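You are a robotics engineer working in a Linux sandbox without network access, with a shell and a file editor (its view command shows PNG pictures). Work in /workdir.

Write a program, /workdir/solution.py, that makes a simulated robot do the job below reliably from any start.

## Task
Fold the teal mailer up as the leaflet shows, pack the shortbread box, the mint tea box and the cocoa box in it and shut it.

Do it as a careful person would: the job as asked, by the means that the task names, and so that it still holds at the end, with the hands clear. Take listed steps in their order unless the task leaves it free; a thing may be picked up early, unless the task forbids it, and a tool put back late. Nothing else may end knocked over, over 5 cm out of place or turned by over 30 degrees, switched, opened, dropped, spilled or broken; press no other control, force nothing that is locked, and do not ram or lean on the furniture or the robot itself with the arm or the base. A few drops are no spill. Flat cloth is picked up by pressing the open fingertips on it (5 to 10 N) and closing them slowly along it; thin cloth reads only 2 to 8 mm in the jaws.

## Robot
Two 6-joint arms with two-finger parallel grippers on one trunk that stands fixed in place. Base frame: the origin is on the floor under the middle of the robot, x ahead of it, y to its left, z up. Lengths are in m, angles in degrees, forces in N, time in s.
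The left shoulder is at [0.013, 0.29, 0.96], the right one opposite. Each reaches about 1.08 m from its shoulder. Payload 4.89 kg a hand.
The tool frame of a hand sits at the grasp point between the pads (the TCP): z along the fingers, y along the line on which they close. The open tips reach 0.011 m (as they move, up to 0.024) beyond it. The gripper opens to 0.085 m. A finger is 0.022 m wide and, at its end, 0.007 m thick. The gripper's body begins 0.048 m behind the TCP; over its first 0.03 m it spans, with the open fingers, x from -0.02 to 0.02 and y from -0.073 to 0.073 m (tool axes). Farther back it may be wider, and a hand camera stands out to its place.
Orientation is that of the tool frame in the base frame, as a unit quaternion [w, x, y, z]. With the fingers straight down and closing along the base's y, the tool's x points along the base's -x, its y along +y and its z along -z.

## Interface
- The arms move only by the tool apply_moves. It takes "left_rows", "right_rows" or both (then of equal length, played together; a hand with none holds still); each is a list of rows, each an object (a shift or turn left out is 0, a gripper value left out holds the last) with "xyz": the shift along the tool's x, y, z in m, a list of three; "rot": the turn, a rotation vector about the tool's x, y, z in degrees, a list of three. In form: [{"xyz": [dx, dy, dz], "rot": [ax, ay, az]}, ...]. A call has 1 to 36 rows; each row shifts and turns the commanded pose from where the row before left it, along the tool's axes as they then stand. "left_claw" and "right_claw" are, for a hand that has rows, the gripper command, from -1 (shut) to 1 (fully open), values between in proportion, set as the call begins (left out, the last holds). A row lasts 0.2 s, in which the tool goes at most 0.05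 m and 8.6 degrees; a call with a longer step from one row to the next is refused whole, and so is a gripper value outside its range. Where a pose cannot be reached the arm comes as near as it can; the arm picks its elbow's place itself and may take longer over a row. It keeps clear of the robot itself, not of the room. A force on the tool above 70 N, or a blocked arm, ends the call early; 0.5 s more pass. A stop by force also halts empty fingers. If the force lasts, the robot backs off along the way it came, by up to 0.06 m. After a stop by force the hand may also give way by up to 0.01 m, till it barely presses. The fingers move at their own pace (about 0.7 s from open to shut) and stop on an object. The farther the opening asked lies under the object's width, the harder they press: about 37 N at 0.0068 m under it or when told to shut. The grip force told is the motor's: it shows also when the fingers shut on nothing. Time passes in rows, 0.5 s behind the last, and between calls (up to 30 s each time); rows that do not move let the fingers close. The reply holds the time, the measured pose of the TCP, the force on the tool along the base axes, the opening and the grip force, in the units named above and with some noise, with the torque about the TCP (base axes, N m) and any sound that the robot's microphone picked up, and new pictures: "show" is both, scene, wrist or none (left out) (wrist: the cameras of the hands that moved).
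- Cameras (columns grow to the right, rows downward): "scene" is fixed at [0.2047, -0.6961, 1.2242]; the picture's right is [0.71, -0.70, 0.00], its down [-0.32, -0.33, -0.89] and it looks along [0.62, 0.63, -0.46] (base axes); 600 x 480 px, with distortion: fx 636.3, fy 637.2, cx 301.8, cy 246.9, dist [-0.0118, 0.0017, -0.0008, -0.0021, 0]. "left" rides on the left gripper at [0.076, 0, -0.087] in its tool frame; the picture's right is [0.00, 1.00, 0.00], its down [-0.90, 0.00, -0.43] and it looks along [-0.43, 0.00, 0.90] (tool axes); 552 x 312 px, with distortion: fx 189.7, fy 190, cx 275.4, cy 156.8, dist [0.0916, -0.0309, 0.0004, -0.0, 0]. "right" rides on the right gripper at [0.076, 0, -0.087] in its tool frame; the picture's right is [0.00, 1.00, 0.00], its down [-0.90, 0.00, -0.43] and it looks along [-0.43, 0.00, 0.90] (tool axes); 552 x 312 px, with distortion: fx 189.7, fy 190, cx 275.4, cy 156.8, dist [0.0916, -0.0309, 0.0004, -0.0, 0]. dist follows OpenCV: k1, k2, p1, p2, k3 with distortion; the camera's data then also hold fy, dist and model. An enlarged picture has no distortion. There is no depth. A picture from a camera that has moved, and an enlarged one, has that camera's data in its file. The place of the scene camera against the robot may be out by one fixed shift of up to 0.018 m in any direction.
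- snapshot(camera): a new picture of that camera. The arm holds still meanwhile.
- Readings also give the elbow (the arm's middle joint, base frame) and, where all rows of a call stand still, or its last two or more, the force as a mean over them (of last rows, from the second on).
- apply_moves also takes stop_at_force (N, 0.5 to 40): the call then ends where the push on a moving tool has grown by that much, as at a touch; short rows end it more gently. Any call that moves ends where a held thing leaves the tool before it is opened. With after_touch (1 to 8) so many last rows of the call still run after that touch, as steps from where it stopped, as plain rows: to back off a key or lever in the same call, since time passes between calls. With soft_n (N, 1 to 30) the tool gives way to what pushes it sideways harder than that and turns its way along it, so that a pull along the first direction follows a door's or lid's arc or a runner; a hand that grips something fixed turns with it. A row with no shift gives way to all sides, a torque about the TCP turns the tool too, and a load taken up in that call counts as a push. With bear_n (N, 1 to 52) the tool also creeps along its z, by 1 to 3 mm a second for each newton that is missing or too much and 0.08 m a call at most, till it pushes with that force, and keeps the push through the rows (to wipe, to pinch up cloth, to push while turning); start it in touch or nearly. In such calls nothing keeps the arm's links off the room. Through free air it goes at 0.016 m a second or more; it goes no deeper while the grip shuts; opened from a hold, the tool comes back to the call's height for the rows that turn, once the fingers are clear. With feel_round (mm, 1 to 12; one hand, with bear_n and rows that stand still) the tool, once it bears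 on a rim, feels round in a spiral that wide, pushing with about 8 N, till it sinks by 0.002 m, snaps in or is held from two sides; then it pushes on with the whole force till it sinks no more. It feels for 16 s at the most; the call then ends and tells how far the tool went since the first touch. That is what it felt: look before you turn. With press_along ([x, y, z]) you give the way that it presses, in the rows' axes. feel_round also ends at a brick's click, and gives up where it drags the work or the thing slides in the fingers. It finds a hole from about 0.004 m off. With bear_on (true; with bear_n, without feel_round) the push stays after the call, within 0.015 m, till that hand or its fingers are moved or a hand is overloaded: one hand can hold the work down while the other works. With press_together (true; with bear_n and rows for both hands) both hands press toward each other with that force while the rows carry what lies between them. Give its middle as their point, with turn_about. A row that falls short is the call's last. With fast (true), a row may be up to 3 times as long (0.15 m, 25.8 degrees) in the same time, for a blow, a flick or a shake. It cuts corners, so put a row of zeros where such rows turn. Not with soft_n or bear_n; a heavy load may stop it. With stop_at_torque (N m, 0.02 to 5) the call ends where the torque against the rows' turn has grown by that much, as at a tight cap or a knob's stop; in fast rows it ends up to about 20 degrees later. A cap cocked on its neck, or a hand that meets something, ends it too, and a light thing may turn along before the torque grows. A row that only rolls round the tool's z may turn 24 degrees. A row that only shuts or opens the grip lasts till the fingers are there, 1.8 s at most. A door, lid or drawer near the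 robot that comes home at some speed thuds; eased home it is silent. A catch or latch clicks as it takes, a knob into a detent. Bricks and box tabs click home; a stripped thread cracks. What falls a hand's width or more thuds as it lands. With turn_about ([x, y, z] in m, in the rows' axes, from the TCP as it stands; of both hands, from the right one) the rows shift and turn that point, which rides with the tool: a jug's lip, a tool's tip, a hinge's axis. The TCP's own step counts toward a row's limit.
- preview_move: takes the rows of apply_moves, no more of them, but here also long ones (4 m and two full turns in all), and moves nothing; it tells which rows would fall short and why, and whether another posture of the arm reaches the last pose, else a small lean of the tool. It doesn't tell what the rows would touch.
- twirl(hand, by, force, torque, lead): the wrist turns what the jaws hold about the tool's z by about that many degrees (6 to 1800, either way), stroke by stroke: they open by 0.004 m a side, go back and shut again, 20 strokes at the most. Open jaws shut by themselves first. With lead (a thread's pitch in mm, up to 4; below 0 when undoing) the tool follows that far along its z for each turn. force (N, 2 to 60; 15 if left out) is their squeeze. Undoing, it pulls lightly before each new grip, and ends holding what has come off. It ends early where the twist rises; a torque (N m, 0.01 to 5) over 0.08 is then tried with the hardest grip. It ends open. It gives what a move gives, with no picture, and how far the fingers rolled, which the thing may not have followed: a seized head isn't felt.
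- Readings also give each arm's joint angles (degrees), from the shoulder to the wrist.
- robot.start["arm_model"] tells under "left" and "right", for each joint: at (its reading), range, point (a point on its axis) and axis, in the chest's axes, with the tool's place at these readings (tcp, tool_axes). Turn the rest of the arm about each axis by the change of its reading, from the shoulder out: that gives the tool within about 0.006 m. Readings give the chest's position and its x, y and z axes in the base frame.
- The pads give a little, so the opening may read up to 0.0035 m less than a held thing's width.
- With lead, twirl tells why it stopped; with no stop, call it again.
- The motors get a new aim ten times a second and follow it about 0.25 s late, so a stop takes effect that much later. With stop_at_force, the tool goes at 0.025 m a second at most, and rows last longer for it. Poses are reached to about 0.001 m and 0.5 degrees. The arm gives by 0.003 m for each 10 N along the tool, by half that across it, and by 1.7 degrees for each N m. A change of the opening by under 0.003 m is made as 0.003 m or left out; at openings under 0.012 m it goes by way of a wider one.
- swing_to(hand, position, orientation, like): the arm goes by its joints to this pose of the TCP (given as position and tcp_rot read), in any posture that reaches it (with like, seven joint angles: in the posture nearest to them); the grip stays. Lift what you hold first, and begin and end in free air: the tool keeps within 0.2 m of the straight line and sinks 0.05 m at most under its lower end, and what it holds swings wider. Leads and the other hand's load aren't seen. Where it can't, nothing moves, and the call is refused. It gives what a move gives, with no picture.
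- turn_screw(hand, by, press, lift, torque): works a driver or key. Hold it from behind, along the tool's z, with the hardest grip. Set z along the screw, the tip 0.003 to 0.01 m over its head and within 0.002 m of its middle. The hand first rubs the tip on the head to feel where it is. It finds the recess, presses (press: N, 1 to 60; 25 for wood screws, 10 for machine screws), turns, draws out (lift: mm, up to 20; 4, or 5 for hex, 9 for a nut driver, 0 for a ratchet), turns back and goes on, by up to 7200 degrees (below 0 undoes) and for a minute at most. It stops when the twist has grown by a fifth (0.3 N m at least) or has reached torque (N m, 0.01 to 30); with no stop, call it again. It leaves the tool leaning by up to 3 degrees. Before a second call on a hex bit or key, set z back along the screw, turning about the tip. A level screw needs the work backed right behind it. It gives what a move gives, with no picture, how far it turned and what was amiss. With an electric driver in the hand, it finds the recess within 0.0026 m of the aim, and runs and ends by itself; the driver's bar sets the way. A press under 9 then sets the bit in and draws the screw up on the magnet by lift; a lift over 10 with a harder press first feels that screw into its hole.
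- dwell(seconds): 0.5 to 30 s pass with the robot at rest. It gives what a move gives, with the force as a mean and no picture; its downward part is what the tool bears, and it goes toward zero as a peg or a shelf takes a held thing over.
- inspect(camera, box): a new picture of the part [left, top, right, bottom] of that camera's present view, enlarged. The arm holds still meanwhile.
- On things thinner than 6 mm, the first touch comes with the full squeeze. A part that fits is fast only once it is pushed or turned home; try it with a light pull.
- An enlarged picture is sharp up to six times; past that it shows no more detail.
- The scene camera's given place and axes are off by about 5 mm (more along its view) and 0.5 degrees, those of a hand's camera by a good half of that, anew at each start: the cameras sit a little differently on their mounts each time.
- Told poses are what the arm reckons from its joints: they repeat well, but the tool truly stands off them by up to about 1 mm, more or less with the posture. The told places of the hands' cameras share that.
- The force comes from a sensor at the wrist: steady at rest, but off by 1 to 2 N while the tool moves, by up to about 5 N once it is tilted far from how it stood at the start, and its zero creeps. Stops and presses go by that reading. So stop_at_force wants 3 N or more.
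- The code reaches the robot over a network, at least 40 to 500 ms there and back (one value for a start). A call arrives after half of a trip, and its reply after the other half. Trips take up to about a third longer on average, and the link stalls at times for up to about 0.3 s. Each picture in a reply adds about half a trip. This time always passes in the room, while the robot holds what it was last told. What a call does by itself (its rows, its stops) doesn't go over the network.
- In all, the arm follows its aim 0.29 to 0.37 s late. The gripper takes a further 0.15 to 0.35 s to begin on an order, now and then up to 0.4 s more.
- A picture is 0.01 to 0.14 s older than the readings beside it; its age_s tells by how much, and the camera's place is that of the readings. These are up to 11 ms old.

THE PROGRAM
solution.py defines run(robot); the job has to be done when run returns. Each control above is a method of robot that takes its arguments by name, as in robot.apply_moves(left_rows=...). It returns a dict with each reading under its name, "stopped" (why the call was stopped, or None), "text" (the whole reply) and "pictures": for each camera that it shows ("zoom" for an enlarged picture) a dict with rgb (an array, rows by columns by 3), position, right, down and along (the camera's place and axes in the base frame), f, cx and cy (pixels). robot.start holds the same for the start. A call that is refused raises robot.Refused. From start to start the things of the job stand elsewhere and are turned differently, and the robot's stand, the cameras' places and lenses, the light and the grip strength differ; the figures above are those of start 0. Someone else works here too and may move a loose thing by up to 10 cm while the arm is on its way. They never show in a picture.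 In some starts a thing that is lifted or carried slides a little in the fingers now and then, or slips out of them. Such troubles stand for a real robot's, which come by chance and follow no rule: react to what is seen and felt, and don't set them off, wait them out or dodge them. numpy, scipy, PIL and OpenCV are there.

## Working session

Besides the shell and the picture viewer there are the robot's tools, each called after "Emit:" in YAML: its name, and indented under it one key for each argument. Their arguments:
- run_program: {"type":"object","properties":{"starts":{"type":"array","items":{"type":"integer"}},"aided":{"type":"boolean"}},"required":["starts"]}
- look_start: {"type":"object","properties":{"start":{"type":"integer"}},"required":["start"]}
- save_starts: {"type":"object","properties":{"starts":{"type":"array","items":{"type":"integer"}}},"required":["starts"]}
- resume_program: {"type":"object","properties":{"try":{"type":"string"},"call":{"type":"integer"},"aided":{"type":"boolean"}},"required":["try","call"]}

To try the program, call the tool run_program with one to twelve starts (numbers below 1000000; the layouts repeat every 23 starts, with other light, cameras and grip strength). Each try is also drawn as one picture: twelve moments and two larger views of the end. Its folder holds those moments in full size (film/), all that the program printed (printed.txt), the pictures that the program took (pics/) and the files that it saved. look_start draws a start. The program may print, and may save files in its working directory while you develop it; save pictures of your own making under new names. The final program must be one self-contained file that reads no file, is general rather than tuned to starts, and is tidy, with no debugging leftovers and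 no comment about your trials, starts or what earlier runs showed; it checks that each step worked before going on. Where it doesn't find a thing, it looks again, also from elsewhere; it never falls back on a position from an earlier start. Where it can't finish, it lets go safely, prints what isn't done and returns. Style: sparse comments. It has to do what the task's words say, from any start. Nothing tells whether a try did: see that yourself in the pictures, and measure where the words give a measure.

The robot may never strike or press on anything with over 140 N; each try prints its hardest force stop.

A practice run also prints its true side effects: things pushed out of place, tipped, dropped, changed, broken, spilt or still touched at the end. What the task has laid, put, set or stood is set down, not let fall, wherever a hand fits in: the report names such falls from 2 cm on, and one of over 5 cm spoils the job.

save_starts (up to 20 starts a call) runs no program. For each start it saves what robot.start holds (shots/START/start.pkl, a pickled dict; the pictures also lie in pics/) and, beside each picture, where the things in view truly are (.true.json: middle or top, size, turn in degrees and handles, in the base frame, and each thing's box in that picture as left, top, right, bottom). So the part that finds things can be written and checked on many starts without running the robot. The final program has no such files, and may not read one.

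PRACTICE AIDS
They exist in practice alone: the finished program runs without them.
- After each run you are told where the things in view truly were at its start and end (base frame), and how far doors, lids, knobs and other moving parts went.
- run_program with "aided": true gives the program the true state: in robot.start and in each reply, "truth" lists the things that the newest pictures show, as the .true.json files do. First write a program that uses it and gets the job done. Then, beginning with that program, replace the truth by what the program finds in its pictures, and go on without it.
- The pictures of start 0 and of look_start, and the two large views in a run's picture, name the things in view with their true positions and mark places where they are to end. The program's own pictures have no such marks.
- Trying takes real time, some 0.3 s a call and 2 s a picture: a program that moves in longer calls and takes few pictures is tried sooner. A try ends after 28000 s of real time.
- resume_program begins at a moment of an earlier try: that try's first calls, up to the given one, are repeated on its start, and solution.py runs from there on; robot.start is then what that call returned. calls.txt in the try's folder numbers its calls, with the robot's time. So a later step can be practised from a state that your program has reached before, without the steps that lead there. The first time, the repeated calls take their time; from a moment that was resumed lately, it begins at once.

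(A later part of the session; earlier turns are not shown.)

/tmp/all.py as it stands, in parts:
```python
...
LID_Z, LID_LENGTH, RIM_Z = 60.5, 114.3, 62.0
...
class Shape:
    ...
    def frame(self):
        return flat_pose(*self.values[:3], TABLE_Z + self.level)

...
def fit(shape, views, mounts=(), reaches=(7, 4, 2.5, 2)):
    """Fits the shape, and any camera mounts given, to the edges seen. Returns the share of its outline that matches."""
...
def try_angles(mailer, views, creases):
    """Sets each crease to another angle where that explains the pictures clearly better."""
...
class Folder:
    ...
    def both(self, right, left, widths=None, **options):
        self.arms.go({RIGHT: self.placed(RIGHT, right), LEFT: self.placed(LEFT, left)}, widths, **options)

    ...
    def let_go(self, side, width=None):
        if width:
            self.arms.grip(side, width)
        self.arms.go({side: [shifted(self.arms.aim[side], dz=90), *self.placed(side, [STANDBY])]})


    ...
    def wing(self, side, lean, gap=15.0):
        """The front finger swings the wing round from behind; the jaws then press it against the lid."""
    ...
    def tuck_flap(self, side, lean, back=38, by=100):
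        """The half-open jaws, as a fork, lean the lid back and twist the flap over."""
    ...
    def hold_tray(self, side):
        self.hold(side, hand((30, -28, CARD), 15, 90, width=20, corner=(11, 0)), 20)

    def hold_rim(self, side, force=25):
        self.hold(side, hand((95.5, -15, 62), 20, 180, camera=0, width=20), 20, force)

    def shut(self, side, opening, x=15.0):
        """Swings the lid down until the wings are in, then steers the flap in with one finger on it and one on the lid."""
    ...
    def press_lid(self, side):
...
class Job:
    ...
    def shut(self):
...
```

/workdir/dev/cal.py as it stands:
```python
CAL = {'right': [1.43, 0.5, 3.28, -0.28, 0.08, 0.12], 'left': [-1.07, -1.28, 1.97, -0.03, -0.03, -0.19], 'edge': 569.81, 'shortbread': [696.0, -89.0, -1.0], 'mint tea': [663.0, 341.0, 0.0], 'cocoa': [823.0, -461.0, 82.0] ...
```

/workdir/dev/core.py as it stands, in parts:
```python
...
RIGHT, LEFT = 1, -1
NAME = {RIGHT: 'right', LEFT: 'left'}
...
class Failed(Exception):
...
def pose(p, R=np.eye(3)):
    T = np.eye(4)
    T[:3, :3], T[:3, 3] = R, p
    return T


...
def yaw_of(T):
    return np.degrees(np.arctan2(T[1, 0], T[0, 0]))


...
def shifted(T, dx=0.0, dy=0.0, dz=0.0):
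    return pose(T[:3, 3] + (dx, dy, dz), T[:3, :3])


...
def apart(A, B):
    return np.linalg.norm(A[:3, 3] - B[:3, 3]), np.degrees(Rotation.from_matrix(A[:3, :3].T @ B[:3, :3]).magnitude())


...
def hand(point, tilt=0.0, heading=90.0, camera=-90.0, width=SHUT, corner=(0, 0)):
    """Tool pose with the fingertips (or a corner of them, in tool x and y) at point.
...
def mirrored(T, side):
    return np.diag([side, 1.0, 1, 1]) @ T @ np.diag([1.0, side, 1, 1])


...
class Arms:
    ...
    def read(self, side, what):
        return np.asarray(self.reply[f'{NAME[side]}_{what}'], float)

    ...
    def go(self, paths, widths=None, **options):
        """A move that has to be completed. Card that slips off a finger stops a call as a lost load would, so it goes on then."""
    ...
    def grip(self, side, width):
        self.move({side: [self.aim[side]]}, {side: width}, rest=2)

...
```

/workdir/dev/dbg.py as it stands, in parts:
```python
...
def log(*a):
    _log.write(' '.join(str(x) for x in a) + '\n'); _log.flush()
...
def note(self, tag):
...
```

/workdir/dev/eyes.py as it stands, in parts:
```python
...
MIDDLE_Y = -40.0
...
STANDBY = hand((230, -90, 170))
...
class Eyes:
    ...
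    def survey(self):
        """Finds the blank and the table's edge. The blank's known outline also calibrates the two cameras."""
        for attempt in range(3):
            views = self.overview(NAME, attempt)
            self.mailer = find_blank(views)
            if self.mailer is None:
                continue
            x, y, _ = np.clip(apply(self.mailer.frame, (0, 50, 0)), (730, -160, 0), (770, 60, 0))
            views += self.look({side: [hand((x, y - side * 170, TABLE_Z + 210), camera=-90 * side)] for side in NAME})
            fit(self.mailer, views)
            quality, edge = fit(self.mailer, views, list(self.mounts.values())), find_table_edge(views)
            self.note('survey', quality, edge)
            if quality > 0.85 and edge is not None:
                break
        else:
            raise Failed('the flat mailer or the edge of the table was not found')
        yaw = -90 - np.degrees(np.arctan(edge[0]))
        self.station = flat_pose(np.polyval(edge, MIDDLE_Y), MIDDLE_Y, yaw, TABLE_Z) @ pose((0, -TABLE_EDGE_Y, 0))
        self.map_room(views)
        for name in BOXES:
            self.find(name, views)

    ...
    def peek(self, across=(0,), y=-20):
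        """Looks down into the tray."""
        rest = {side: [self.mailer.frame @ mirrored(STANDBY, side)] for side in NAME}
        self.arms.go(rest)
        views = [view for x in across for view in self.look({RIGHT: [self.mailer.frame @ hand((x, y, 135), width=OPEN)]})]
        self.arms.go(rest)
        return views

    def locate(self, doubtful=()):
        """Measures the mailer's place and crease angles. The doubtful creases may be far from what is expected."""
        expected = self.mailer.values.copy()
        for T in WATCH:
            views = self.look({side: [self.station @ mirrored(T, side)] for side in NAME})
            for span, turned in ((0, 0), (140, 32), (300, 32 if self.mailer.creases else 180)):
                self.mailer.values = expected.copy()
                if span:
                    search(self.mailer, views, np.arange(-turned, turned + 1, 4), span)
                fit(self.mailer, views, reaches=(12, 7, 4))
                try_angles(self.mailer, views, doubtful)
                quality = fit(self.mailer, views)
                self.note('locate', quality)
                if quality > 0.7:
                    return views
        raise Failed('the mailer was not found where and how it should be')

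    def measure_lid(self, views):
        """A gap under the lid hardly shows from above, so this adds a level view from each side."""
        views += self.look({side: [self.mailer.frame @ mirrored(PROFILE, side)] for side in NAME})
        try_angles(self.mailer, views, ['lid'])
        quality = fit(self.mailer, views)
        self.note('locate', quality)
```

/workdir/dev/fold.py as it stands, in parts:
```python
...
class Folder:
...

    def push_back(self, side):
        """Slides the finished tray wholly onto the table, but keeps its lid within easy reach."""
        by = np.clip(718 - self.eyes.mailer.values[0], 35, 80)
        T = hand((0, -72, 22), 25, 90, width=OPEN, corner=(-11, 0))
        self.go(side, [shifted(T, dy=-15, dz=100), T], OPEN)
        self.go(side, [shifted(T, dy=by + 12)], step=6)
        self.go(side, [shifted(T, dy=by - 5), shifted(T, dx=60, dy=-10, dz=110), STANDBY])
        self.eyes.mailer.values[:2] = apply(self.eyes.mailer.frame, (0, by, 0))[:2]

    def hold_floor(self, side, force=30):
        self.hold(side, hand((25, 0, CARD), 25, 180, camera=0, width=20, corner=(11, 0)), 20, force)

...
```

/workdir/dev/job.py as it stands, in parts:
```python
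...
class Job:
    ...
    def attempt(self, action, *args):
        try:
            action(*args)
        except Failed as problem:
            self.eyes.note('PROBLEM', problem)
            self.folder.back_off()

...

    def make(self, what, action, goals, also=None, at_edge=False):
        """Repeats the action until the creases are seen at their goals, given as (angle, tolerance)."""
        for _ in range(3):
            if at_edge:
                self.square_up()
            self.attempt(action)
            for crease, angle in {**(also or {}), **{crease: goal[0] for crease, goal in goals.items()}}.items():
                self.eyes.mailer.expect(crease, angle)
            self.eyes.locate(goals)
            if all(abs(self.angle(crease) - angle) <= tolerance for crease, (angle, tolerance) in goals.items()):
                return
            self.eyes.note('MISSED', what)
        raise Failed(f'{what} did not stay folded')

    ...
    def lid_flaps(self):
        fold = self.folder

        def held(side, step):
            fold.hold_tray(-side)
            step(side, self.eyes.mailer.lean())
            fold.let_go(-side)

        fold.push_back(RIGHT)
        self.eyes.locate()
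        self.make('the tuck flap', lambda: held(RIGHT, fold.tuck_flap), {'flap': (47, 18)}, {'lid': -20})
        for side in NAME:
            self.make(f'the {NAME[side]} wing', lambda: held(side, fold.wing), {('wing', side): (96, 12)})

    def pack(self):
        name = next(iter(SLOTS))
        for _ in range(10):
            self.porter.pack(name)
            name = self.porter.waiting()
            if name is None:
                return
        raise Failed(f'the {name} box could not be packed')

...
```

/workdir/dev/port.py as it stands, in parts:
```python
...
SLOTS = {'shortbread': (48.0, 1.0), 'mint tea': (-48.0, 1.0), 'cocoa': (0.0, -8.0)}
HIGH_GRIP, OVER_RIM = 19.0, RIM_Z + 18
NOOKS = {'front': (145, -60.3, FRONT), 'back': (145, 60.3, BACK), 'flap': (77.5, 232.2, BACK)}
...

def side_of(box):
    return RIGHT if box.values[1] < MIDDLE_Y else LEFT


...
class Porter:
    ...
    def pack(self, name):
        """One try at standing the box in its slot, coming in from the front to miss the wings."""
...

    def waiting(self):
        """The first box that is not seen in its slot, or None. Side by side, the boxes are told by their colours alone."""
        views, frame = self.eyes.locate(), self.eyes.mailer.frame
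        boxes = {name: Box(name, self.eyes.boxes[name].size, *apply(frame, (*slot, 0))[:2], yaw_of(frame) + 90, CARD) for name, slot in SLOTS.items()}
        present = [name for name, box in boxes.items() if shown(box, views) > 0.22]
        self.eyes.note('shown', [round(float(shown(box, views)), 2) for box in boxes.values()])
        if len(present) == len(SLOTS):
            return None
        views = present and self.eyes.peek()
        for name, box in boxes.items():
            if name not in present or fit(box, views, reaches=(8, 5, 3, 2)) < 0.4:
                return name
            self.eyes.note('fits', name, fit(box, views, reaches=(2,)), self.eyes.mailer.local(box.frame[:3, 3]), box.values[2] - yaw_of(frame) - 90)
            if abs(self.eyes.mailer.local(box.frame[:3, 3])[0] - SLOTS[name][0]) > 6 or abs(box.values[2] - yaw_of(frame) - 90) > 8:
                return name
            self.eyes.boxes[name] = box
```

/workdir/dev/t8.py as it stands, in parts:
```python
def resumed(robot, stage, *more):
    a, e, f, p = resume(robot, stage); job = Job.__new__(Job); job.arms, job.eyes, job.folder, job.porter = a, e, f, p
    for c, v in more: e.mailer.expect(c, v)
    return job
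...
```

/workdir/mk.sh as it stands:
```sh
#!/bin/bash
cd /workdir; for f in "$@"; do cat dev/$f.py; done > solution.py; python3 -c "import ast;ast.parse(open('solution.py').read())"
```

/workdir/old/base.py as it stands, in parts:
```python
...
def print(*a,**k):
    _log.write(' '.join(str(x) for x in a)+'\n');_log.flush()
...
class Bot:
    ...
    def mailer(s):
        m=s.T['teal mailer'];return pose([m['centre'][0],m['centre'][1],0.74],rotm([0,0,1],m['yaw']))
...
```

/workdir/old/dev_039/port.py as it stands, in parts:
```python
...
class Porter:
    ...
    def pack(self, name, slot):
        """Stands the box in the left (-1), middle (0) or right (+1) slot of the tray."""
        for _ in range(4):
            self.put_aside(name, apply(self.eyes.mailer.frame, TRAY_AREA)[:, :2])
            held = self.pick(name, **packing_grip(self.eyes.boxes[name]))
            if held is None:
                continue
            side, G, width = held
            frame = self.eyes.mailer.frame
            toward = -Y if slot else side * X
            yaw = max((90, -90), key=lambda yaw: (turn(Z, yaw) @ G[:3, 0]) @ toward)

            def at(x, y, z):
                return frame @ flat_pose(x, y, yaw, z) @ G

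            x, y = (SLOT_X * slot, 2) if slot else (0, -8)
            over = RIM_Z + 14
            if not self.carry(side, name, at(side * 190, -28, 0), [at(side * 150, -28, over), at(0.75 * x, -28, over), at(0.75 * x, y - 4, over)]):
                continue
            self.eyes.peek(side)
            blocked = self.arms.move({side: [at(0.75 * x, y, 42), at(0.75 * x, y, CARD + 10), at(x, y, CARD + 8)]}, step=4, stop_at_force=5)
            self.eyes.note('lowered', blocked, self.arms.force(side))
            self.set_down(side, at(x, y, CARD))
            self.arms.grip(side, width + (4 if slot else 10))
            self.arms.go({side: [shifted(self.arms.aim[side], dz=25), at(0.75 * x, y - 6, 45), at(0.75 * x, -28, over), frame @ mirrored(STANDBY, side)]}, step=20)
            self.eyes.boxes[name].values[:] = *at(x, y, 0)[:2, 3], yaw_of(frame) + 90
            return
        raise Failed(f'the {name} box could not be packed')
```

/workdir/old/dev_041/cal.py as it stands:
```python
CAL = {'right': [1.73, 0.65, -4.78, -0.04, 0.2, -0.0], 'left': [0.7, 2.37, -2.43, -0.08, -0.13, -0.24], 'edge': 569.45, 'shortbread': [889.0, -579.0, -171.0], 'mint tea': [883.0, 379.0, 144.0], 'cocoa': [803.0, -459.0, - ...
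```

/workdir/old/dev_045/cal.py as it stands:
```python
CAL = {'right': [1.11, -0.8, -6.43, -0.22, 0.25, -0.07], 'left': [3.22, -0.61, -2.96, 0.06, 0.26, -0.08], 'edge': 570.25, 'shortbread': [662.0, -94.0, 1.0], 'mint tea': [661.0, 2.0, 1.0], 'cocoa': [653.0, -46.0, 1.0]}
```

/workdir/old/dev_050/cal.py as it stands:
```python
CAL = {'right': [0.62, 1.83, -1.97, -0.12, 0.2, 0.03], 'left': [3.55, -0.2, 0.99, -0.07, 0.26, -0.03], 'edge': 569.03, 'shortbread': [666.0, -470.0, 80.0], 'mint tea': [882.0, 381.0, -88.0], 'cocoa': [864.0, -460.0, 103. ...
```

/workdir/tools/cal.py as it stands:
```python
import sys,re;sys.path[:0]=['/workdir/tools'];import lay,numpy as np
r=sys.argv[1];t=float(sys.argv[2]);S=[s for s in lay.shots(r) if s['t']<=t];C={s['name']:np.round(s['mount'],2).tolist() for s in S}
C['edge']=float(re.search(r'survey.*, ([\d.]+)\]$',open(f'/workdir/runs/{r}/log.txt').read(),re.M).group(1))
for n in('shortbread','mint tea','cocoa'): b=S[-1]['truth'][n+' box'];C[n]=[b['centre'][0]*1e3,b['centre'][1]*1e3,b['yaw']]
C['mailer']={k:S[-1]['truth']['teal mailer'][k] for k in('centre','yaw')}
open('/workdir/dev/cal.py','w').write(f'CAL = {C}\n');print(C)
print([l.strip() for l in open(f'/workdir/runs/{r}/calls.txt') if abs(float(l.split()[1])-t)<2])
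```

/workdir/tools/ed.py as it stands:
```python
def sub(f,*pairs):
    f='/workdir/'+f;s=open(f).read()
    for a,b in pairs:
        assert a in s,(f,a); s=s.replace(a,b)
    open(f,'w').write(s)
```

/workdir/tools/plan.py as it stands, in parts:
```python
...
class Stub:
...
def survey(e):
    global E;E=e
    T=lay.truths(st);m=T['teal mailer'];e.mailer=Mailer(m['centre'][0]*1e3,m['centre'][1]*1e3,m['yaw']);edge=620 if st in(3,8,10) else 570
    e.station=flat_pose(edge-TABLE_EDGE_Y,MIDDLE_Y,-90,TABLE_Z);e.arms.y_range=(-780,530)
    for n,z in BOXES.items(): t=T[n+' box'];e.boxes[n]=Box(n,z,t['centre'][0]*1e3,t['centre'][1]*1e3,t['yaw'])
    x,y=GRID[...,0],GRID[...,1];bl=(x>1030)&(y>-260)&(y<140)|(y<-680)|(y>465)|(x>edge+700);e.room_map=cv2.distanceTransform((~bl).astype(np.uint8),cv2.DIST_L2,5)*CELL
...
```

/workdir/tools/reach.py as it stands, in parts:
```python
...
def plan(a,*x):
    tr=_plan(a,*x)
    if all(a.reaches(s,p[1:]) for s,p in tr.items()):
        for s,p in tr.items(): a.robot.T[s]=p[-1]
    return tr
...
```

```bash
cd /workdir; cat tools/plan.py tools/reach.py; ls runs/067_start59; grep -n -E "carried|slip|blocked|PROBLEM|set down|gripped|shown" runs/067_start59/log.txt | cut -c1-220
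```

```text
"""dry run of a whole program on saved layouts with a kinematic stub and perfect eyes: python3 tools/plan.py files... [starts=..]"""
import sys,os;sys.path[:0]=['/workdir/tools'];import lay,time,traceback
os.chdir('/tmp');o=dict(a.split('=') for a in sys.argv[1:] if '=' in a);STUB=1
open('/tmp/all.py','w').write(''.join(open(f'/workdir/dev/{f}.py').read() for f in sys.argv[1:] if '=' not in f));exec(compile(open('/tmp/all.py').read(),'/tmp/all.py','exec'))
np.set_printoptions(precision=0,suppress=True,linewidth=200)
class Stub:
    Refused=KeyError
    def __init__(s): s.T={1:hand((550,-300,1000),camera=180),-1:hand((550,100,1000),camera=180)};s.t=0;s.w={1:85,-1:85};s.start=s.reply();s.gap=999;s.ymax=0
    def reply(s):
        r={'stopped':None,'text':'','time_s':s.t}
        for k,n in NAME.items(): r.update({n+'_position':s.T[k][:3,3]/1e3,n+'_tcp_rot':np.roll(Rotation.from_matrix(s.T[k][:3,:3]).as_quat(),1),n+'_ft_force':np.zeros(3),n+'_grip_width':(s.w[k]+2.3)/1e3,n+'_grasp_force':20})
        return r
    def dwell(s,seconds): s.t+=seconds;return s.reply()
    def apply_moves(s,**k):
        s.t+=.9
        for i in range(len(k.get('left_rows') or k['right_rows'])):
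            s.t+=.2
            for h,n in NAME.items():
                if n+'_claw' in k: s.w[h]=(k[n+'_claw']+1)*42.5
                if n+'_rows' in k: r=k[n+'_rows'][i];s.T[h]=s.T[h]@pose(np.array(r['xyz'])*1e3,turn(r['rot'],1))
            s.gap=min(s.gap,arm_gap(s.T[1],s.T[-1]));s.ymax=max(s.ymax,solve_arm(-1,s.T[-1])[1][:,1].max())
        return s.reply()
def survey(e):
    global E;E=e
    T=lay.truths(st);m=T['teal mailer'];e.mailer=Mailer(m['centre'][0]*1e3,m['centre'][1]*1e3,m['yaw']);edge=620 if st in(3,8,10) else 570
    e.station=flat_pose(edge-TABLE_EDGE_Y,MIDDLE_Y,-90,TABLE_Z);e.arms.y_range=(-780,530)
    for n,z in BOXES.items(): t=T[n+' box'];e.boxes[n]=Box(n,z,t['centre'][0]*1e3,t['centre'][1]*1e3,t['yaw'])
    x,y=GRID[...,0],GRID[...,1];bl=(x>1030)&(y>-260)&(y<140)|(y<-680)|(y>465)|(x>edge+700);e.room_map=cv2.distanceTransform((~bl).astype(np.uint8),cv2.DIST_L2,5)*CELL
Eyes.survey=survey;Eyes.look=lambda e,paths,**k:e.arms.go(paths);Eyes.locate=lambda e,*a,**k:e.arms.go({s:[e.station@mirrored(WATCH[0],s)] for s in NAME})
Eyes.note=lambda e,tag,*m:L.append(f'cage{m[0]:.0f}/{m[1]}') if tag=='cage' else L.append(tag[0]) if tag in BOXES else None
Folder.note=lambda *a:None
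def log(*a): L.append(' '.join(map(str,a)))
Eyes.measure_lid=lambda e,v:e.arms.go({s:[e.mailer.frame@mirrored(PROFILE,s)] for s in NAME});Eyes.glance=lambda *a:None;fit=lambda *a,**k:1;slippage=lambda *a:np.zeros(3);slippage.match=1;shown=lambda *a:1
find_box=lambda n,v,k,near,l:Box(n,E.boxes[n].size,*E.boxes[n].values);shown=lambda b,v:E.boxes[b.colour].level
for st in eval(o.get('starts','range(20)')):
    L=[];r=Stub();t=time.time();run(r)
    print(st,*L,'gap %.0f y %.0f robot %.0f t %.1f'%(r.gap,r.ymax,r.t,time.time()-t))
"""which steps fail to reach, by table edge and offset of the tray"""
import sys,re
sys.argv=[sys.argv[0]]+'core shape see eyes port fold shut job'.split()+['starts=[]']
exec(open('/workdir/tools/plan.py').read())
from collections import Counter
st=0
def trial(edge,dx,dy,yaw,lean):
    global L
    L=[];job=Job(Stub());e,f=job.eyes,job.folder;survey(e);bad=[]
    e.station=flat_pose(edge-TABLE_EDGE_Y,MIDDLE_Y,-90,TABLE_Z)
    T=e.station@flat_pose(dx,dy,yaw);e.mailer.values[:3]=*T[:2,3],yaw_of(T)
    def t(name,fn):
        for s in NAME: job.arms.robot.T[s]=job.arms.aim[s]=e.mailer.frame@mirrored(STANDBY,s)
        try: fn()
        except Failed as x: bad.append((name,sys.exc_info()[2].tb_next and [q.lineno for q in traceback.extract_tb(sys.exc_info()[2]) if q.name not in('go','move','both','t','<lambda>','hold')][-1]))
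    t('back',f.back_wall);t('front',lambda:(f.front_wall(),f.let_go(LEFT)))
    for s in NAME:
        t(f'ear{s}',lambda:(f.hold_floor(-s),f.ear(s,FRONT),f.ear(s,BACK),f.go(s,[STANDBY]),f.let_go(-s)))
        t(f'top{s}',lambda:f.crease_top(s))
        t(f'wall{s}',lambda:(f.crease_wall(s),f.roll_side(s),f.let_go(s,30),f.seat(s),f.let_go(s),f.let_go(-s,30)))
    t('straight',lambda:(f.hold_floor(RIGHT),f.straighten(LEFT,BACK),f.straighten(LEFT,FRONT),f.go(LEFT,[STANDBY])))
    t('push',lambda:f.push_back(RIGHT))
    e.mailer.values[0]+=dy/2
    t('tuck',lambda:(f.hold_tray(LEFT),f.tuck_flap(RIGHT,lean-12),f.let_go(LEFT)))
    for s in NAME: t(f'wing{s}',lambda:(f.hold_tray(-s),f.wing(s,lean),f.let_go(-s)))
    t('peek',lambda:[e.peek((30,-30),k) for k in (-20,-50)])
    for o in (90+lean,66,40): t(f'shut{o>80}',lambda:(f.hold_rim(LEFT),f.shut(RIGHT,o),f.let_go(LEFT),f.press_lid(RIGHT),f.let_go(RIGHT)))
    t('lid',lambda:e.measure_lid([]))
    return bad
Stub.apply_moves=lambda s,**k:(s.w.update({h:(k[n+'_claw']+1)*42.5 for h,n in NAME.items() if n+'_claw' in k}),s.reply())[1]
Arms.measured=lambda a,side:getattr(a,'last',{}).get(side,a.robot.T[side])
_plan=Arms.plan
def plan(a,*x):
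    tr=_plan(a,*x)
    if all(a.reaches(s,p[1:]) for s,p in tr.items()):
        for s,p in tr.items(): a.robot.T[s]=p[-1]
    return tr
Arms.plan=plan
for edge in (570,600,620,635,650):
    C=Counter()
    for dx,dy,yaw,lean in product((-12,12),(-6,10),(-3,3),(10,26)): C.update(set(trial(edge,dx,dy,yaw,lean)))
    print(edge,dict(C),flush=True)
calls.txt
film
film.png
log.txt
pics
printed.txt
shots.pkl
solution.py
6:  21.1 gripped     41.2 10.5 0.53 0.93
7:  24.5 carried     41.2 10.8 [-0.5, 0.9, -0.4] None
8:  27.0 set down    0.94 41.2 10.8
10:  39.1 gripped     44.5 10.7 0.73 0.79
11:  41.9 carried     44.5 10.5 [0.1, 0.9, 0.3] None
12:  44.5 set down    -0.2 44.5 10.9
14:  55.9 gripped     44.5 10.2 0.37 -0.7
15:  59.9 carried     44.5 9.3 [-0.7, -0.3, -0.2] None
16:  62.6 set down    -0.52 44.5 9.9
112: 716.3 gripped     44.8 8.1 0.75 0.25
113: 723.3 carried     44.5 11.0 [-0.3, 0.2, -0.3] None
114: 723.3 slip        [1.0, 0.0, 18.5] 0.96
115: 726.8 blocked     56.6 stopped in row 12 (right hand): the force on the tool changed by as much as was asked; the commanded pose now lies on the row's line, as far along as the tool got
116: 736.7 set down    18.4 44.5 10.1
119: 743.3 shown       [0.0, 0.0, 0.0]
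122: 760.5 gripped     44.8 8.9 0.77 0.68
123: 768.1 carried     44.5 10.8 [-0.8, 0.5, -0.4] None
124: 768.1 slip        [-8.5, 0.0, 18.5] 0.86
125: 776.6 set down    -0.5 44.5 10.9
128: 793.4 shown       s [47, 1, 18] y0 t0 [0.45, 0.0, 0.0]
133: 819.9 gripped     44.5 10.0 0.57 0.6
134: 826.1 carried     44.5 10.2 [-0.5, 0.0, -0.6] None
135: 826.1 slip        [0.0, 0.0, 0.0] 0.96
136: 833.5 set down    -1.1 44.5 10.1
139: 851.4 shown       s [47, 1, 18] y0 t0 m [-46, 4, 21] y0 t0 [0.51, 0.74, 0.0]
143: 868.9 gripped     59.3 7.9 0.63 0.93
144: 878.1 carried     59.3 7.5 [-0.4, 0.8, -0.4] None
145: 878.1 slip        [0.0, 0.0, 0.0] 0.94
146: 885.5 set down    0.31 59.3 7.9
148: 896.1 shown       s [47, 1, 18] y0 t0 m [-46, 4, 21] y0 t0 c [3, -7, 20] y0 t0 [0.49, 0.73, 0.59]
150: 913.1 PROBLEM     the right hand cannot reach [710.  41. 936.]
154: 951.3 PROBLEM     the right hand cannot reach [711.  40. 936.]
157: 975.1 PROBLEM     the right hand cannot reach [711.  40. 936.]
160:1003.0 PROBLEM     the right hand cannot reach [711.  40. 936.]
```

```bash
cd /workdir; sed -n 108,150p runs/067_start59/log.txt | cut -c1-200; echo; grep -n -A14 -E "slip +\[.*1[0-9]\.[05]\]" runs/067_start50/log.txt | cut -c1-200 | head -40; grep -h -E " slip " runs/0[56]*/log.txt | awk '{print $3,$4,$5}' | sort | uniq -c | sort -rn | head -30
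```

```text
 690.0 . wing over   L [ 0.  1. -0.] 15 R [  1. -10.  29.] 21
 699.1 . wing        L [ 1. -0.  0.] 68 R [ 0. -8. 31.] 20
 704.8 locate      [689.9, -36.0, -89.6] err [0.9, -1.0, 0.4] llw=96/96 0.92
 709.7 shortbread  [884.52, -459.17, 73.79] h 30.0 q 0.91 err [-0.5, -2.2, 0.8]
 716.3 gripped     44.8 8.1 0.75 0.25
 723.3 carried     44.5 11.0 [-0.3, 0.2, -0.3] None
 723.3 slip        [1.0, 0.0, 18.5] 0.96
 726.8 blocked     56.6 stopped in row 12 (right hand): the force on the tool changed by as much as was asked; the commanded pose now lies on the row's line, as far along as the tool got
 736.7 set down    18.4 44.5 10.1
 743.3 locate      [699.5, -20.9, -89.4] err [1.5, -77.9, 0.6] l=-24/-20 fw=86/90 low=98/90 tf=55/53 0.17
 743.3 locate      [699.1, 57.1, -90.3] err [1.1, 0.1, -0.3] rbe=84 lwt=99/94 low=87/90 rwt=99/94 0.8
 743.3 shown       [0.0, 0.0, 0.0]
 750.2 shortbread  [881.71, -456.32, 72.73] h 30.0 q 0.87 err [-3.3, 1.7, -1.3]
 753.8 shortbread  [884.44, -459.68, 73.03] h 30.0 q 0.84 err [-0.6, -1.7, -1.0]
 760.5 gripped     44.8 8.9 0.77 0.68
 768.1 carried     44.5 10.8 [-0.8, 0.5, -0.4] None
 768.1 slip        [-8.5, 0.0, 18.5] 0.86
 776.6 set down    -0.5 44.5 10.9
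 784.3 slid out    44.5 [-0.2, 0.7, 0.4]
 793.4 locate      [699.0, 56.0, -90.0] err [1.0, -1.0, -0.0] l=-20/-20 lbe=87 fw=88/90 lwt=100/94 0.79
 793.4 shown       s [47, 1, 18] y0 t0 [0.45, 0.0, 0.0]
 801.0 fits        shortbread 0.97 [46.81, 1.32, 3.0] -0.37
 803.7 mint tea    [883.12, 381.2, 161.63] h 36.0 q 0.96 err [-0.9, 1.2, 0.6]
 811.3 mint tea    [908.2, 331.45, 161.53] h 36.0 q 0.87 err [-0.8, 1.5, -1.5]
 813.1 mint tea    [907.5, 330.95, 161.64] h 36.0 q 0.82 err [-1.5, 0.9, -1.4]
 819.9 gripped     44.5 10.0 0.57 0.6
 826.1 carried     44.5 10.2 [-0.5, 0.0, -0.6] None
 826.1 slip        [0.0, 0.0, 0.0] 0.96
 833.5 set down    -1.1 44.5 10.1
 841.8 slid out    44.5 [-0.2, -0.4, -0.5]
 851.4 locate      [699.2, 55.8, -89.9] err [1.2, -1.2, 0.1] lfe=93/90 lwt=100/94 rwt=100/93 0.8
 851.4 shown       s [47, 1, 18] y0 t0 m [-46, 4, 21] y0 t0 [0.51, 0.74, 0.0]
 859.2 fits        shortbread 0.79 [46.78, 2.3, 3.0] -0.83
 859.2 fits        mint tea 0.94 [-46.64, 4.47, 3.0] 1.02
 862.5 cocoa       [665.0, -460.27, 14.01] h 34.0 q 1.0 err [-0.0, -0.3, -1.0]
 868.9 gripped     59.3 7.9 0.63 0.93
 878.1 carried     59.3 7.5 [-0.4, 0.8, -0.4] None
 878.1 slip        [0.0, 0.0, 0.0] 0.94
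 885.5 set down    0.31 59.3 7.9
 896.1 locate      [699.0, 56.4, -90.0] err [1.0, -0.6, -0.0] lwt=100/94 rwt=100/93 0.83
 896.1 shown       s [47, 1, 18] y0 t0 m [-46, 4, 21] y0 t0 c [3, -7, 20] y0 t0 [0.49, 0.73, 0.59]
 910.7 . lid 42      L [-0. -3. 25.] 22 R [-1.  2.  1.] 64
 913.1 PROBLEM     the right hand cannot reach [710.  41. 936.]

127: 815.8 slip        [-3.0, 0.0, 17.0] 0.92
128- 819.4 blocked     59.0 stopped in row 11 (left hand): the force on the tool changed by as much as was asked; the commanded pose now lies on the row's line, as far along as the tool got
129- 829.5 set down    15.7 44.4 7.3
130- 836.2 locate      [693.8, -29.0, -91.1] err [1.8, 83.0, -1.1] l=-27/-21 rbe=87 0.21
131- 836.2 locate      [692.7, -112.8, -90.5] err [0.7, -0.8, -0.5] l=-24/-21 0.86
132- 836.2 shown       s [45, 4, 18] y-1 t0 [0.49, 0.0, 0.0]
133- 845.5 fits        shortbread 1.0 [45.84, 3.56, 3.0] -0.12
134- 850.3 mint tea    [884.53, 368.44, 92.19] h 36.0 q 0.8 err [0.5, -0.6, 1.2]
135- 854.6 mint tea    [883.45, 369.25, 90.53] h 36.0 q 0.99 err [-0.5, 0.2, -0.5]
136- 860.8 gripped     44.4 6.8 0.77 0.48
137- 868.4 carried     44.4 6.9 [-0.2, 0.6, -0.1] None
138- 868.4 slip        [0.0, 0.0, 0.0] 0.94
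139- 876.1 set down    -0.1 44.4 7.1
140- 884.4 slid out    44.4 [0.1, 0.0, 0.4]
141- 893.6 locate      [692.8, -113.0, -90.5] err [0.8, -1.0, -0.5] 0.86
     89 [0.0, 0.0, 0.0]
      1 [1.0, 0.0, 18.5]
      1 [0.5, 0.0, 4.0]
      1 [0.5, 0.0, -0.5]
      1 [0.0, 0.0, 4.0]
      1 [0.0, 0.0, 18.5]
      1 [-8.5, 0.0, 18.5]
      1 [-3.0, 0.0, 17.0]
      1 [-0.5, 0.0, 6.0]
```

```bash
cd /workdir; python3 - <<'E'
import sys;sys.path.insert(0,'tools')
from ed import sub
sub('tools/plan.py',("Eyes.look=lambda e,paths,**k:e.arms.go(paths);","Eyes.look=lambda e,paths,**k:e.arms.go(paths) or [];"))
E
cat > tools/reach2.py <<'E'
"""late steps by lateral offset of the tray and hand"""
src=open('/workdir/tools/reach.py').read()
exec(src[:src.index('def trial')]); exec(src[src.index('Stub.apply_moves'):src.index('for edge in')])
def trial(x,y,yaw,lean):
    global L
    L=[];job=Job(Stub());e,f=job.eyes,job.folder;survey(e);bad=[]
    e.mailer.values[:3]=x,y,yaw-90
    def t(name,fn):
        for s in NAME: job.arms.robot.T[s]=job.arms.aim[s]=e.mailer.frame@mirrored(STANDBY,s)
        try: fn()
        except Failed as x: bad.append(name)
    t('peek',lambda:[e.peek((30,-30),k) for k in (-20,-50)])
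    for s,n in ((1,'R'),(-1,'L')):
        t('tuck'+n,lambda:(f.hold_tray(-s),f.tuck_flap(s,lean-12),f.let_go(-s)))
        t('wing'+n,lambda:(f.hold_tray(-s),f.wing(s,lean),f.let_go(-s)))
        for o in (90+lean,66,40): t('shut'+n,lambda:(f.hold_rim(-s),f.shut(s,o),f.let_go(-s),f.press_lid(s),f.let_go(s)))
    t('lid',lambda:e.measure_lid([]))
    t('standby',lambda:f.both([STANDBY],[STANDBY]))
    return bad
for x in (685,700,720,760):
  for y in range(-160,101,20):
    C=Counter()
    for yaw,lean in product((-4,4),(15,26)): C.update(set(trial(x,y,yaw,lean)))
    print(x,y,dict(C),flush=True)
E
python3 tools/reach2.py
```

```text
685 -160 {'shutL': 4}
685 -140 {'shutL': 4}
685 -120 {'shutL': 4}
685 -100 {'shutL': 4}
685 -80 {'shutL': 4}
685 -60 {'shutL': 2}
685 -40 {}
685 -20 {}
685 0 {'wingL': 4}
685 20 {'wingL': 4}
685 40 {'wingL': 4, 'lid': 2}
685 60 {'wingL': 4, 'lid': 4, 'shutR': 2}
685 80 {'wingL': 4, 'shutR': 4, 'lid': 4}
685 100 {'wingL': 4, 'shutR': 4, 'shutL': 4, 'lid': 4}
700 -160 {'shutL': 4, 'tuckL': 2}
700 -140 {'shutL': 4, 'tuckL': 2}
700 -120 {'shutL': 4}
700 -100 {'shutL': 4}
700 -80 {'shutL': 4}
700 -60 {'shutL': 4}
700 -40 {'shutL': 2}
700 -20 {}
700 0 {'wingL': 4}
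700 20 {'wingL': 4}
700 40 {'wingL': 4, 'lid': 2, 'shutR': 2}
700 60 {'wingL': 4, 'shutR': 4, 'lid': 4}
700 80 {'wingL': 4, 'shutR': 4, 'lid': 4}
700 100 {'wingL': 4, 'shutR': 4, 'shutL': 4, 'lid': 4}
720 -160 {'shutL': 4, 'tuckL': 2}
720 -140 {'shutL': 4, 'tuckL': 2}
720 -120 {'shutL': 4, 'tuckL': 2}
720 -100 {'shutL': 4, 'tuckL': 2}
720 -80 {'shutL': 4, 'tuckL': 2}
720 -60 {'shutL': 4, 'tuckL': 2}
720 -40 {'shutL': 4}
720 -20 {'shutL': 4}
720 0 {'shutL': 2, 'wingL': 4, 'shutR': 2}
720 20 {'wingL': 4, 'shutR': 4}
720 40 {'wingL': 4, 'shutR': 4, 'lid': 2}
720 60 {'wingL': 4, 'shutR': 4, 'lid': 4, 'tuckR': 2}
720 80 {'wingL': 4, 'shutR': 4, 'lid': 4, 'tuckR': 2}
720 100 {'wingL': 4, 'shutR': 4, 'shutL': 4, 'lid': 4, 'tuckR': 2}
760 -160 {'shutL': 4, 'tuckL': 4, 'wingL': 1, 'wingR': 2, 'tuckR': 2}
760 -140 {'shutL': 4, 'tuckL': 4, 'wingL': 1, 'wingR': 2, 'tuckR': 2}
760 -120 {'shutL': 4, 'tuckL': 4, 'wingL': 1, 'tuckR': 2, 'wingR': 1}
760 -100 {'shutL': 4, 'tuckL': 4, 'wingL': 1, 'tuckR': 2, 'wingR': 1}
760 -80 {'shutL': 4, 'tuckL': 4, 'wingL': 1, 'shutR': 2, 'tuckR': 2, 'wingR': 1}
760 -60 {'shutL': 4, 'shutR': 4, 'tuckL': 2, 'wingL': 1, 'tuckR': 2, 'wingR': 1}
760 -40 {'shutL': 4, 'shutR': 4, 'tuckL': 2, 'wingL': 1, 'tuckR': 2, 'wingR': 1}
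760 -20 {'shutL': 4, 'shutR': 4, 'tuckL': 2, 'wingL': 1, 'tuckR': 2, 'wingR': 1}
760 0 {'wingL': 4, 'shutR': 4, 'shutL': 4, 'tuckL': 2, 'tuckR': 2, 'wingR': 1}
760 20 {'wingL': 4, 'shutR': 4, 'shutL': 4, 'tuckL': 2, 'tuckR': 2, 'wingR': 1}
760 40 {'lid': 2, 'wingL': 4, 'shutR': 4, 'tuckL': 2, 'shutL': 4, 'tuckR': 2, 'wingR': 1}
760 60 {'lid': 4, 'wingL': 4, 'shutR': 4, 'tuckL': 2, 'shutL': 4, 'tuckR': 2, 'wingR': 1}
760 80 {'lid': 4, 'tuckR': 4, 'wingL': 4, 'shutR': 4, 'tuckL': 2, 'shutL': 2, 'wingR': 1}
760 100 {'lid': 4, 'tuckR': 4, 'wingL': 4, 'shutR': 4, 'tuckL': 2, 'shutL': 4, 'wingR': 1}
```

```bash
cd /workdir; python3 - <<'E'
import re,glob
for f in sorted(glob.glob('runs/*/log.txt')):
    prev=None
    for l in open(f):
        m=re.match(r'\s*([\d.]+) locate\s+\[(.*?)\] err \[(.*?)\]',l)
        if m:
            e=eval('['+m[3]+']')
            if max(abs(e[0]),abs(e[1]))>15: print(f[5:-8],l.strip()[:110])
E
grep -il "someone\|moved by" runs/*/printed.txt runs/*/calls.txt | head
```

```text
030_start13 105.8 locate      [653.7, -87.6, -27.7] err [-6.3, -32.6, -28.7] 0.03
030_start3 660.0 locate      [682.4, -0.9, -90.7] err [0.4, 63.1, -0.7] bw=76/-0? l=-13/-14? fw=80/2 rfe=90/-36 rbe=76/74
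030_start3 662.9 locate      [670.7, 0.8, -100.4] err [-11.3, 64.8, -10.4] bw=65/-0? l=-15/-14 fw=88/2? rfe=90/-36? rbe=7
030_start5 96.6 locate      [610.6, -52.1, -90.2] err [10.6, 64.9, -30.2] 0.12
030_start5 734.8 locate      [618.7, -22.0, -96.1] err [-6.3, 114.0, -9.1] bw=76/76? l=-12/-14 fw=84/11 rfe=90/-34 rbe=67
030_start5 734.8 locate      [595.7, -148.3, -105.4] err [-29.3, -12.3, -18.4] bw=75/76? l=-11/-14 fw=83/11 rfe=90/-34 rb
030_start5 737.8 locate      [616.6, -28.9, -93.9] err [-8.4, 107.1, -6.9] bw=73/73 l=-15/-14 fw=84/11 rfe=90/-34 rbe=68/
030_start5 737.8 locate      [585.7, -145.7, -99.6] err [-39.3, -9.7, -12.6] bw=69/73 l=-15/-14 fw=83/11 rfe=90/-34 rbe=6
031_start13 566.0 locate      [568.9, -41.4, -82.2] err [220.9, 226.6, -15.2] bw=92/-0? l=-18/1? fw=90/77? rfe=90/84? rbe=
031_start13 566.0 locate      [716.8, -57.7, -57.1] err [368.8, 210.3, 9.9] bw=90/-0? l=-20/1? fw=90/77? rfe=90/84? rbe=90
031_start13 569.1 locate      [604.0, -40.0, -90.0] err [256.0, 228.0, -23.0] bw=90/-0? l=-19/1? fw=90/77? rfe=90/84? rbe=
031_start13 569.1 locate      [468.1, 103.9, -56.9] err [120.1, 371.9, 10.1] bw=90/-0? l=-19/1? fw=90/77? rfe=90/84? rbe=9
031_start5 467.6 locate      [632.1, -40.5, -87.9] err [20.1, -1.5, 1.1] bw=93/-0? l=-38/1? fw=90/80 rfe=90/82 rbe=90/81 
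033_start5 498.0 locate      [568.6, -41.0, -87.3] err [476.6, 487.0, -122.3] bw=93 l=-18/1? fw=90/76? rbe=90/81? rfe=90/
033_start5 498.0 locate      [747.8, -27.8, -85.8] err [655.8, 500.2, -120.8] bw=90 l=-19/1? fw=90/76? rbe=90/81? rfe=90/
033_start5 501.1 locate      [604.0, -41.0, -89.0] err [512.0, 487.0, -124.0] bw=90 l=-19/1? fw=90/76? rbe=90/81? rfe=90/
033_start5 501.1 locate      [464.0, 99.0, -57.0] err [372.0, 627.0, -92.0] bw=90 l=-19/1? fw=90/76? rbe=90/81? rfe=90/82
041_start13 106.8 locate      [652.6, -85.7, -24.1] err [-18.4, 4.3, -23.1] 0.08
041_start9 363.3 locate      [645.6, -53.5, -101.3] err [34.6, -6.5, 0.7] l=-50/-8 bw=105 lfe=-40/94 0.4
048_start13 107.2 locate      [621.9, -82.1, -19.6] err [-48.1, 1.9, -31.6] 0.1
048_start9 101.5 locate      [672.8, 16.7, -152.3] err [-241.2, 54.7, 82.7] 0.09
048_start9 101.5 locate      [800.1, -49.0, -116.3] err [-113.9, -11.0, 118.7] 0.17
048_start9 104.2 locate      [674.0, 15.3, -152.4] err [-240.0, 53.3, 82.6] 0.09
048_start9 104.2 locate      [802.4, -46.1, -114.9] err [-111.6, -8.1, 120.1] 0.16
050_start32 91.1 locate      [737.4, -33.8, 131.8] err [-34.6, 47.2, 14.8] 0.17
067_start50 836.2 locate      [693.8, -29.0, -91.1] err [1.8, 83.0, -1.1] l=-27/-21 rbe=87 0.21
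067_start59 743.3 locate      [699.5, -20.9, -89.4] err [1.5, -77.9, 0.6] l=-24/-20 fw=86/90 low=98/90 tf=55/53 0.17
```

```bash
cd /workdir; cp -r dev old/dev_067; python3 - <<'E'
import sys,re;sys.path.insert(0,'tools')
from ed import sub
s=open('dev/fold.py').read()
a=s.index('    def push_back(');b=s.index('    def hold_floor(')
s=s[:a]+'''    def slide_tray(self, goal):
        """Takes the finished tray by the top of a side wall and slides it to the goal."""
        side, T = side_of(self.eyes.mailer), hand((89.7, -15, 46), width=30)
        self.go(side, [shifted(T, dz=70), T], 30)
        self.arms.grip(side, 6)
        self.note('pinched')
        self.eyes.mailer.values[:3] = *goal[:2, 3], yaw_of(goal)
        self.go(side, [T], step=8, rest=2)
        self.note('slid')
        self.let_go(side, 30)

'''+s[b:]
open('dev/fold.py','w').write(s)
sub('dev/port.py',("HIGH_GRIP, OVER_RIM = 19.0, RIM_Z + 18","HIGH_GRIP, OVER_RIM = 19.0, RIM_Z + 28"),
("def side_of(box):\n    return RIGHT if box.values[1] < MIDDLE_Y else LEFT","def side_of(thing):\n    return RIGHT if thing.values[1] < MIDDLE_Y else LEFT"),
("    def waiting(self):","    def waiting(self, views):"),
("        views, frame = self.eyes.locate(), self.eyes.mailer.frame\n","        frame = self.eyes.mailer.frame\n"))
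sub('dev/job.py',("        fold.push_back(RIGHT)\n        self.eyes.locate()\n","        self.settle()\n"),
("self.porter.waiting()","self.porter.waiting(self.settle())"),
("    def make(self, what,",'''    def settle(self):
        """Keeps the finished tray wholly on the table, with its lid within easy reach. Returns the latest views of it."""
        home = self.eyes.station @ pose((0, np.clip(718 - self.eyes.station[0, 3], 35, 80), 0))
        for _ in range(4):
            views = self.eyes.locate()
            if np.less(apart(self.eyes.mailer.frame, home), (15, 6)).all():
                return views
            self.attempt(self.folder.slide_tray, home)
        raise Failed('the mailer could not be kept within reach')

    def make(self, what,'''))
sub('dev/eyes.py',("        quality = fit(self.mailer, views)\n        self.note('locate', quality)\n\n# ---","        fit(self.mailer, views)\n        self.note('locate')\n\n# ---")) if False else None
s=open('dev/eyes.py').read()
old="        try_angles(self.mailer, views, ['lid'])\n        quality = fit(self.mailer, views)\n        self.note('locate', quality)"
assert old in s
open('dev/eyes.py','w').write(s.replace(old,"        try_angles(self.mailer, views, ['lid'])\n        fit(self.mailer, views)\n        self.note('locate')"))
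sub('tools/reach.py',("t('push',lambda:f.push_back(RIGHT))","t('push',lambda:f.slide_tray(e.station@pose((0,np.clip(718-e.station[0,3],35,80),0))))"))
E
cat > dev/t9.py <<'E'
def test(robot):
    job = resumed(robot, 8, ('lid', -22), ('back', 90)); e = job.eyes
    name = job.porter.waiting(job.settle())
    while name: job.porter.pack(name); name = job.porter.waiting(job.settle())
    job.shut()
E
python3 tools/plan.py core shape see eyes port fold shut job dbg t7 2>&1 | cut -c1-200; grep -n "89[0-9]\.\|90[0-9]\." runs/067_start59/calls.txt | head -20
```

```text
The mailer is folded, packed and shut.
0 c m cage26/25 s m c gap 55 y 502 robot 714 t 1.6
The mailer is folded, packed and shut.
1 m s c cage36/35 s m c gap 55 y 502 robot 733 t 1.9
The mailer is folded, packed and shut.
2 c m cage26/25 s m c gap 55 y 502 robot 719 t 1.5
The mailer is folded, packed and shut.
3 m c cage13/12 s m c gap 55 y 503 robot 714 t 1.5
The mailer is folded, packed and shut.
4 c m cage43/67 cage26/26 s m c gap 55 y 502 robot 740 t 1.8
The mailer is folded, packed and shut.
5 c m s cage46/45 s m c gap 55 y 502 robot 738 t 2.0
The mailer is folded, packed and shut.
6 c m s cage23/22 s m c gap 55 y 502 robot 728 t 1.8
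The mailer is folded, packed and shut.
7 m s c cage15/14 s m c gap 55 y 502 robot 725 t 1.9
The mailer is folded, packed and shut.
8 m c cage32/31 s m c gap 55 y 503 robot 716 t 1.6
The mailer is folded, packed and shut.
9 s m c cage49/73 cage26/26 s m c gap 55 y 502 robot 753 t 2.0
The mailer is folded, packed and shut.
10 c m cage16/15 s m c gap 55 y 503 robot 710 t 1.7
The mailer is folded, packed and shut.
11 s m c cage32/32 s m c gap 55 y 502 robot 731 t 1.8
The mailer is folded, packed and shut.
12 s m c cage44/43 s m c gap 55 y 513 robot 738 t 1.8
The mailer is folded, packed and shut.
13 c s m cage50/74 cage26/26 s m c gap 55 y 529 robot 758 t 1.9
The mailer is folded, packed and shut.
14 s m cage27/26 s m c gap 55 y 502 robot 712 t 1.5
The mailer is folded, packed and shut.
15 c m cage18/17 s m c gap 55 y 502 robot 717 t 1.6
The mailer is folded, packed and shut.
16 m c cage32/57 cage28/27 s m c gap 55 y 502 robot 741 t 1.7
The mailer is folded, packed and shut.
17 c m s cage30/54 cage26/26 s m c gap 55 y 502 robot 753 t 1.9
The mailer is folded, packed and shut.
18 c m s cage23/22 s m c gap 55 y 530 robot 731 t 1.8
The mailer is folded, packed and shut.
19 s m c cage14/13 s m c gap 55 y 502 robot 723 t 1.7
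382:382 893.5 s apply_moves
383:383 896.1 s apply_moves
384:384 896.2 s snapshot
385:385 896.5 s snapshot
386:386 899.6 s apply_moves
387:387 900.8 s apply_moves
388:388 903.5 s apply_moves
389:389 906.7 s apply_moves
```

```bash
cd /workdir; python3 tools/cal.py 067_start59 896; cat dev/cal.py | cut -c1-400; ./mk.sh core shape see eyes port fold shut job dbg cal t8 t9
```

```text
{'right': [-0.54, -1.5, -4.34, -0.13, 0.18, -0.32], 'left': [-0.91, 0.22, -3.2, -0.15, -0.12, -0.08], 'edge': 569.31, 'shortbread': [699.0, 10.0, 0.0], 'mint tea': [702.0, 103.0, 0.0], 'cocoa': [687.0, 54.0, 0.0], 'mailer': {'centre': [0.698, 0.057, 0.741], 'yaw': -90.0}}
['383 896.1 s apply_moves', '384 896.2 s snapshot', '385 896.5 s snapshot']
CAL = {'right': [-0.54, -1.5, -4.34, -0.13, 0.18, -0.32], 'left': [-0.91, 0.22, -3.2, -0.15, -0.12, -0.08], 'edge': 569.31, 'shortbread': [699.0, 10.0, 0.0], 'mint tea': [702.0, 103.0, 0.0], 'cocoa': [687.0, 54.0, 0.0], 'mailer': {'centre': [0.698, 0.057, 0.741], 'yaw': -90.0}}
```

Emit:
resume_program:
  try: "067_start59"
  call: 383
  aided: true

```text
start 59: the program ran to its end; ended at 978 s after 36 calls; force stops 0; side effects: none; picture: runs/068_start59/film.png
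truly, at the start (base frame, m): teal mailer middle [0.84, -0.057, 0.741], turned 89.0 degrees; shortbread box middle [0.925, -0.35, 0.755], turned 73.0 degrees; teal mailer inside top [0.836, -0.057, 0.743], turned 89.0 degrees; mint tea box middle [1.001, 0.193, 0.758], turned -64.0 degrees; cocoa box middle [0.665, -0.282, 0.757], turned -165.0 degrees; teal mailer left lid wing middle [0.662, -0.158, 0.741], turned to 0.0 degrees (shut 90.0, open 0.0); teal mailer left back ear middle [0.751, -0.172, 0.741], turned to 0.0 degrees (shut 90.0, open 0.0); teal mailer tuck flap middle [0.581, -0.052, 0.741], turned to -0.0 degrees (shut 90.0, open 0.0); teal mailer lid middle [0.665, -0.054, 0.741], turned to -0.0 degrees (shut 90.0, open 0.0); teal mailer left inner wall middle [0.837, -0.245, 0.741], turned to 0.0 degrees (shut 90.0, open 0.0); teal mailer left wall top middle [0.837, -0.213, 0.741], turned to 0.0 degrees (shut 90.0, open 0.0); teal mailer right lid wing middle [0.665, 0.05, 0.741], turned to 0.0 degrees (shut 90.0, open 0.0); teal mailer left outer wall middle [0.838, -0.18, 0.741], turned to -0.0 degrees (shut 90.0, open 0.0); teal mailer back wall middle [0.751, -0.055, 0.741], turned to -0.0 degrees (shut 90.0, open 0.0); teal mailer right back ear middle [0.755, 0.061, 0.741], turned to 0.0 degrees (shut 90.0, open 0.0); teal mailer right inner wall middle [0.843, 0.131, 0.741], turned to 0.0 degrees (shut 90.0, open 0.0)
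truly, at the end (base frame, m): teal mailer middle [0.683, -0.041, 0.741], turned -90.0 degrees; teal mailer right wall top middle [0.683, -0.131, 0.8], turned to 93.4 degrees (shut 90.0, open 0.0); teal mailer left wall top middle [0.683, 0.05, 0.8], turned to 94.0 degrees (shut 90.0, open 0.0); teal mailer right outer wall middle [0.683, -0.134, 0.771], turned to 89.6 degrees (shut 90.0, open 0.0); teal mailer left outer wall middle [0.683, 0.053, 0.771], turned to 89.6 degrees (shut 90.0, open 0.0); teal mailer right lid wing middle [0.683, -0.12, 0.778], turned to 96.5 degrees (shut 90.0, open 0.0); teal mailer left inner wall middle [0.683, 0.046, 0.771], turned to 86.3 degrees (shut 90.0, open 0.0); teal mailer lid middle [0.683, -0.041, 0.799], turned to 89.9 degrees (shut 90.0, open 0.0); teal mailer tuck flap middle [0.627, -0.041, 0.772], turned to 89.7 degrees (shut 90.0, open 0.0); teal mailer front wall middle [0.624, -0.041, 0.771], turned to 89.2 degrees (shut 90.0, open 0.0); teal mailer back wall middle [0.741, -0.04, 0.771], turned to 91.2 degrees (shut 90.0, open 0.0)
truly, parts that move: teal mailer left lid wing turns from 90 (shut) to 0 (open) degrees: 0 at the start, -0.1 to 162.3 on the way, 94.9 at the end; teal mailer left back ear turns from 90 (shut) to 0 (open) degrees: 0 at the start, -62 to 165.7 on the way, 89.5 at the end; teal mailer tuck flap turns from 90 (shut) to 0 (open) degrees: -0 at the start, -1.2 to 111.6 on the way, 89.7 at the end; teal mailer lid turns from 90 (shut) to 0 (open) degrees: -0 at the start, -34.5 to 89.9 on the way, 89.9 at the end; teal mailer left inner wall turns from 90 (shut) to 0 (open) degrees: 0 at the start, -0.4 to 111.3 on the way, 86.3 at the end; teal mailer left wall top turns from 90 (shut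) to 0 (open) degrees: 0 at the start, -1.5 to 114.1 on the way, 94 at the end; teal mailer right lid wing turns from 90 (shut) to 0 (open) degrees: 0 at the start, 0 to 164.9 on the way, 96.5 at the end; teal mailer left outer wall turns from 90 (shut) to 0 (open) degrees: -0 at the start, -1 to 90.6 on the way, 89.6 at the end
```

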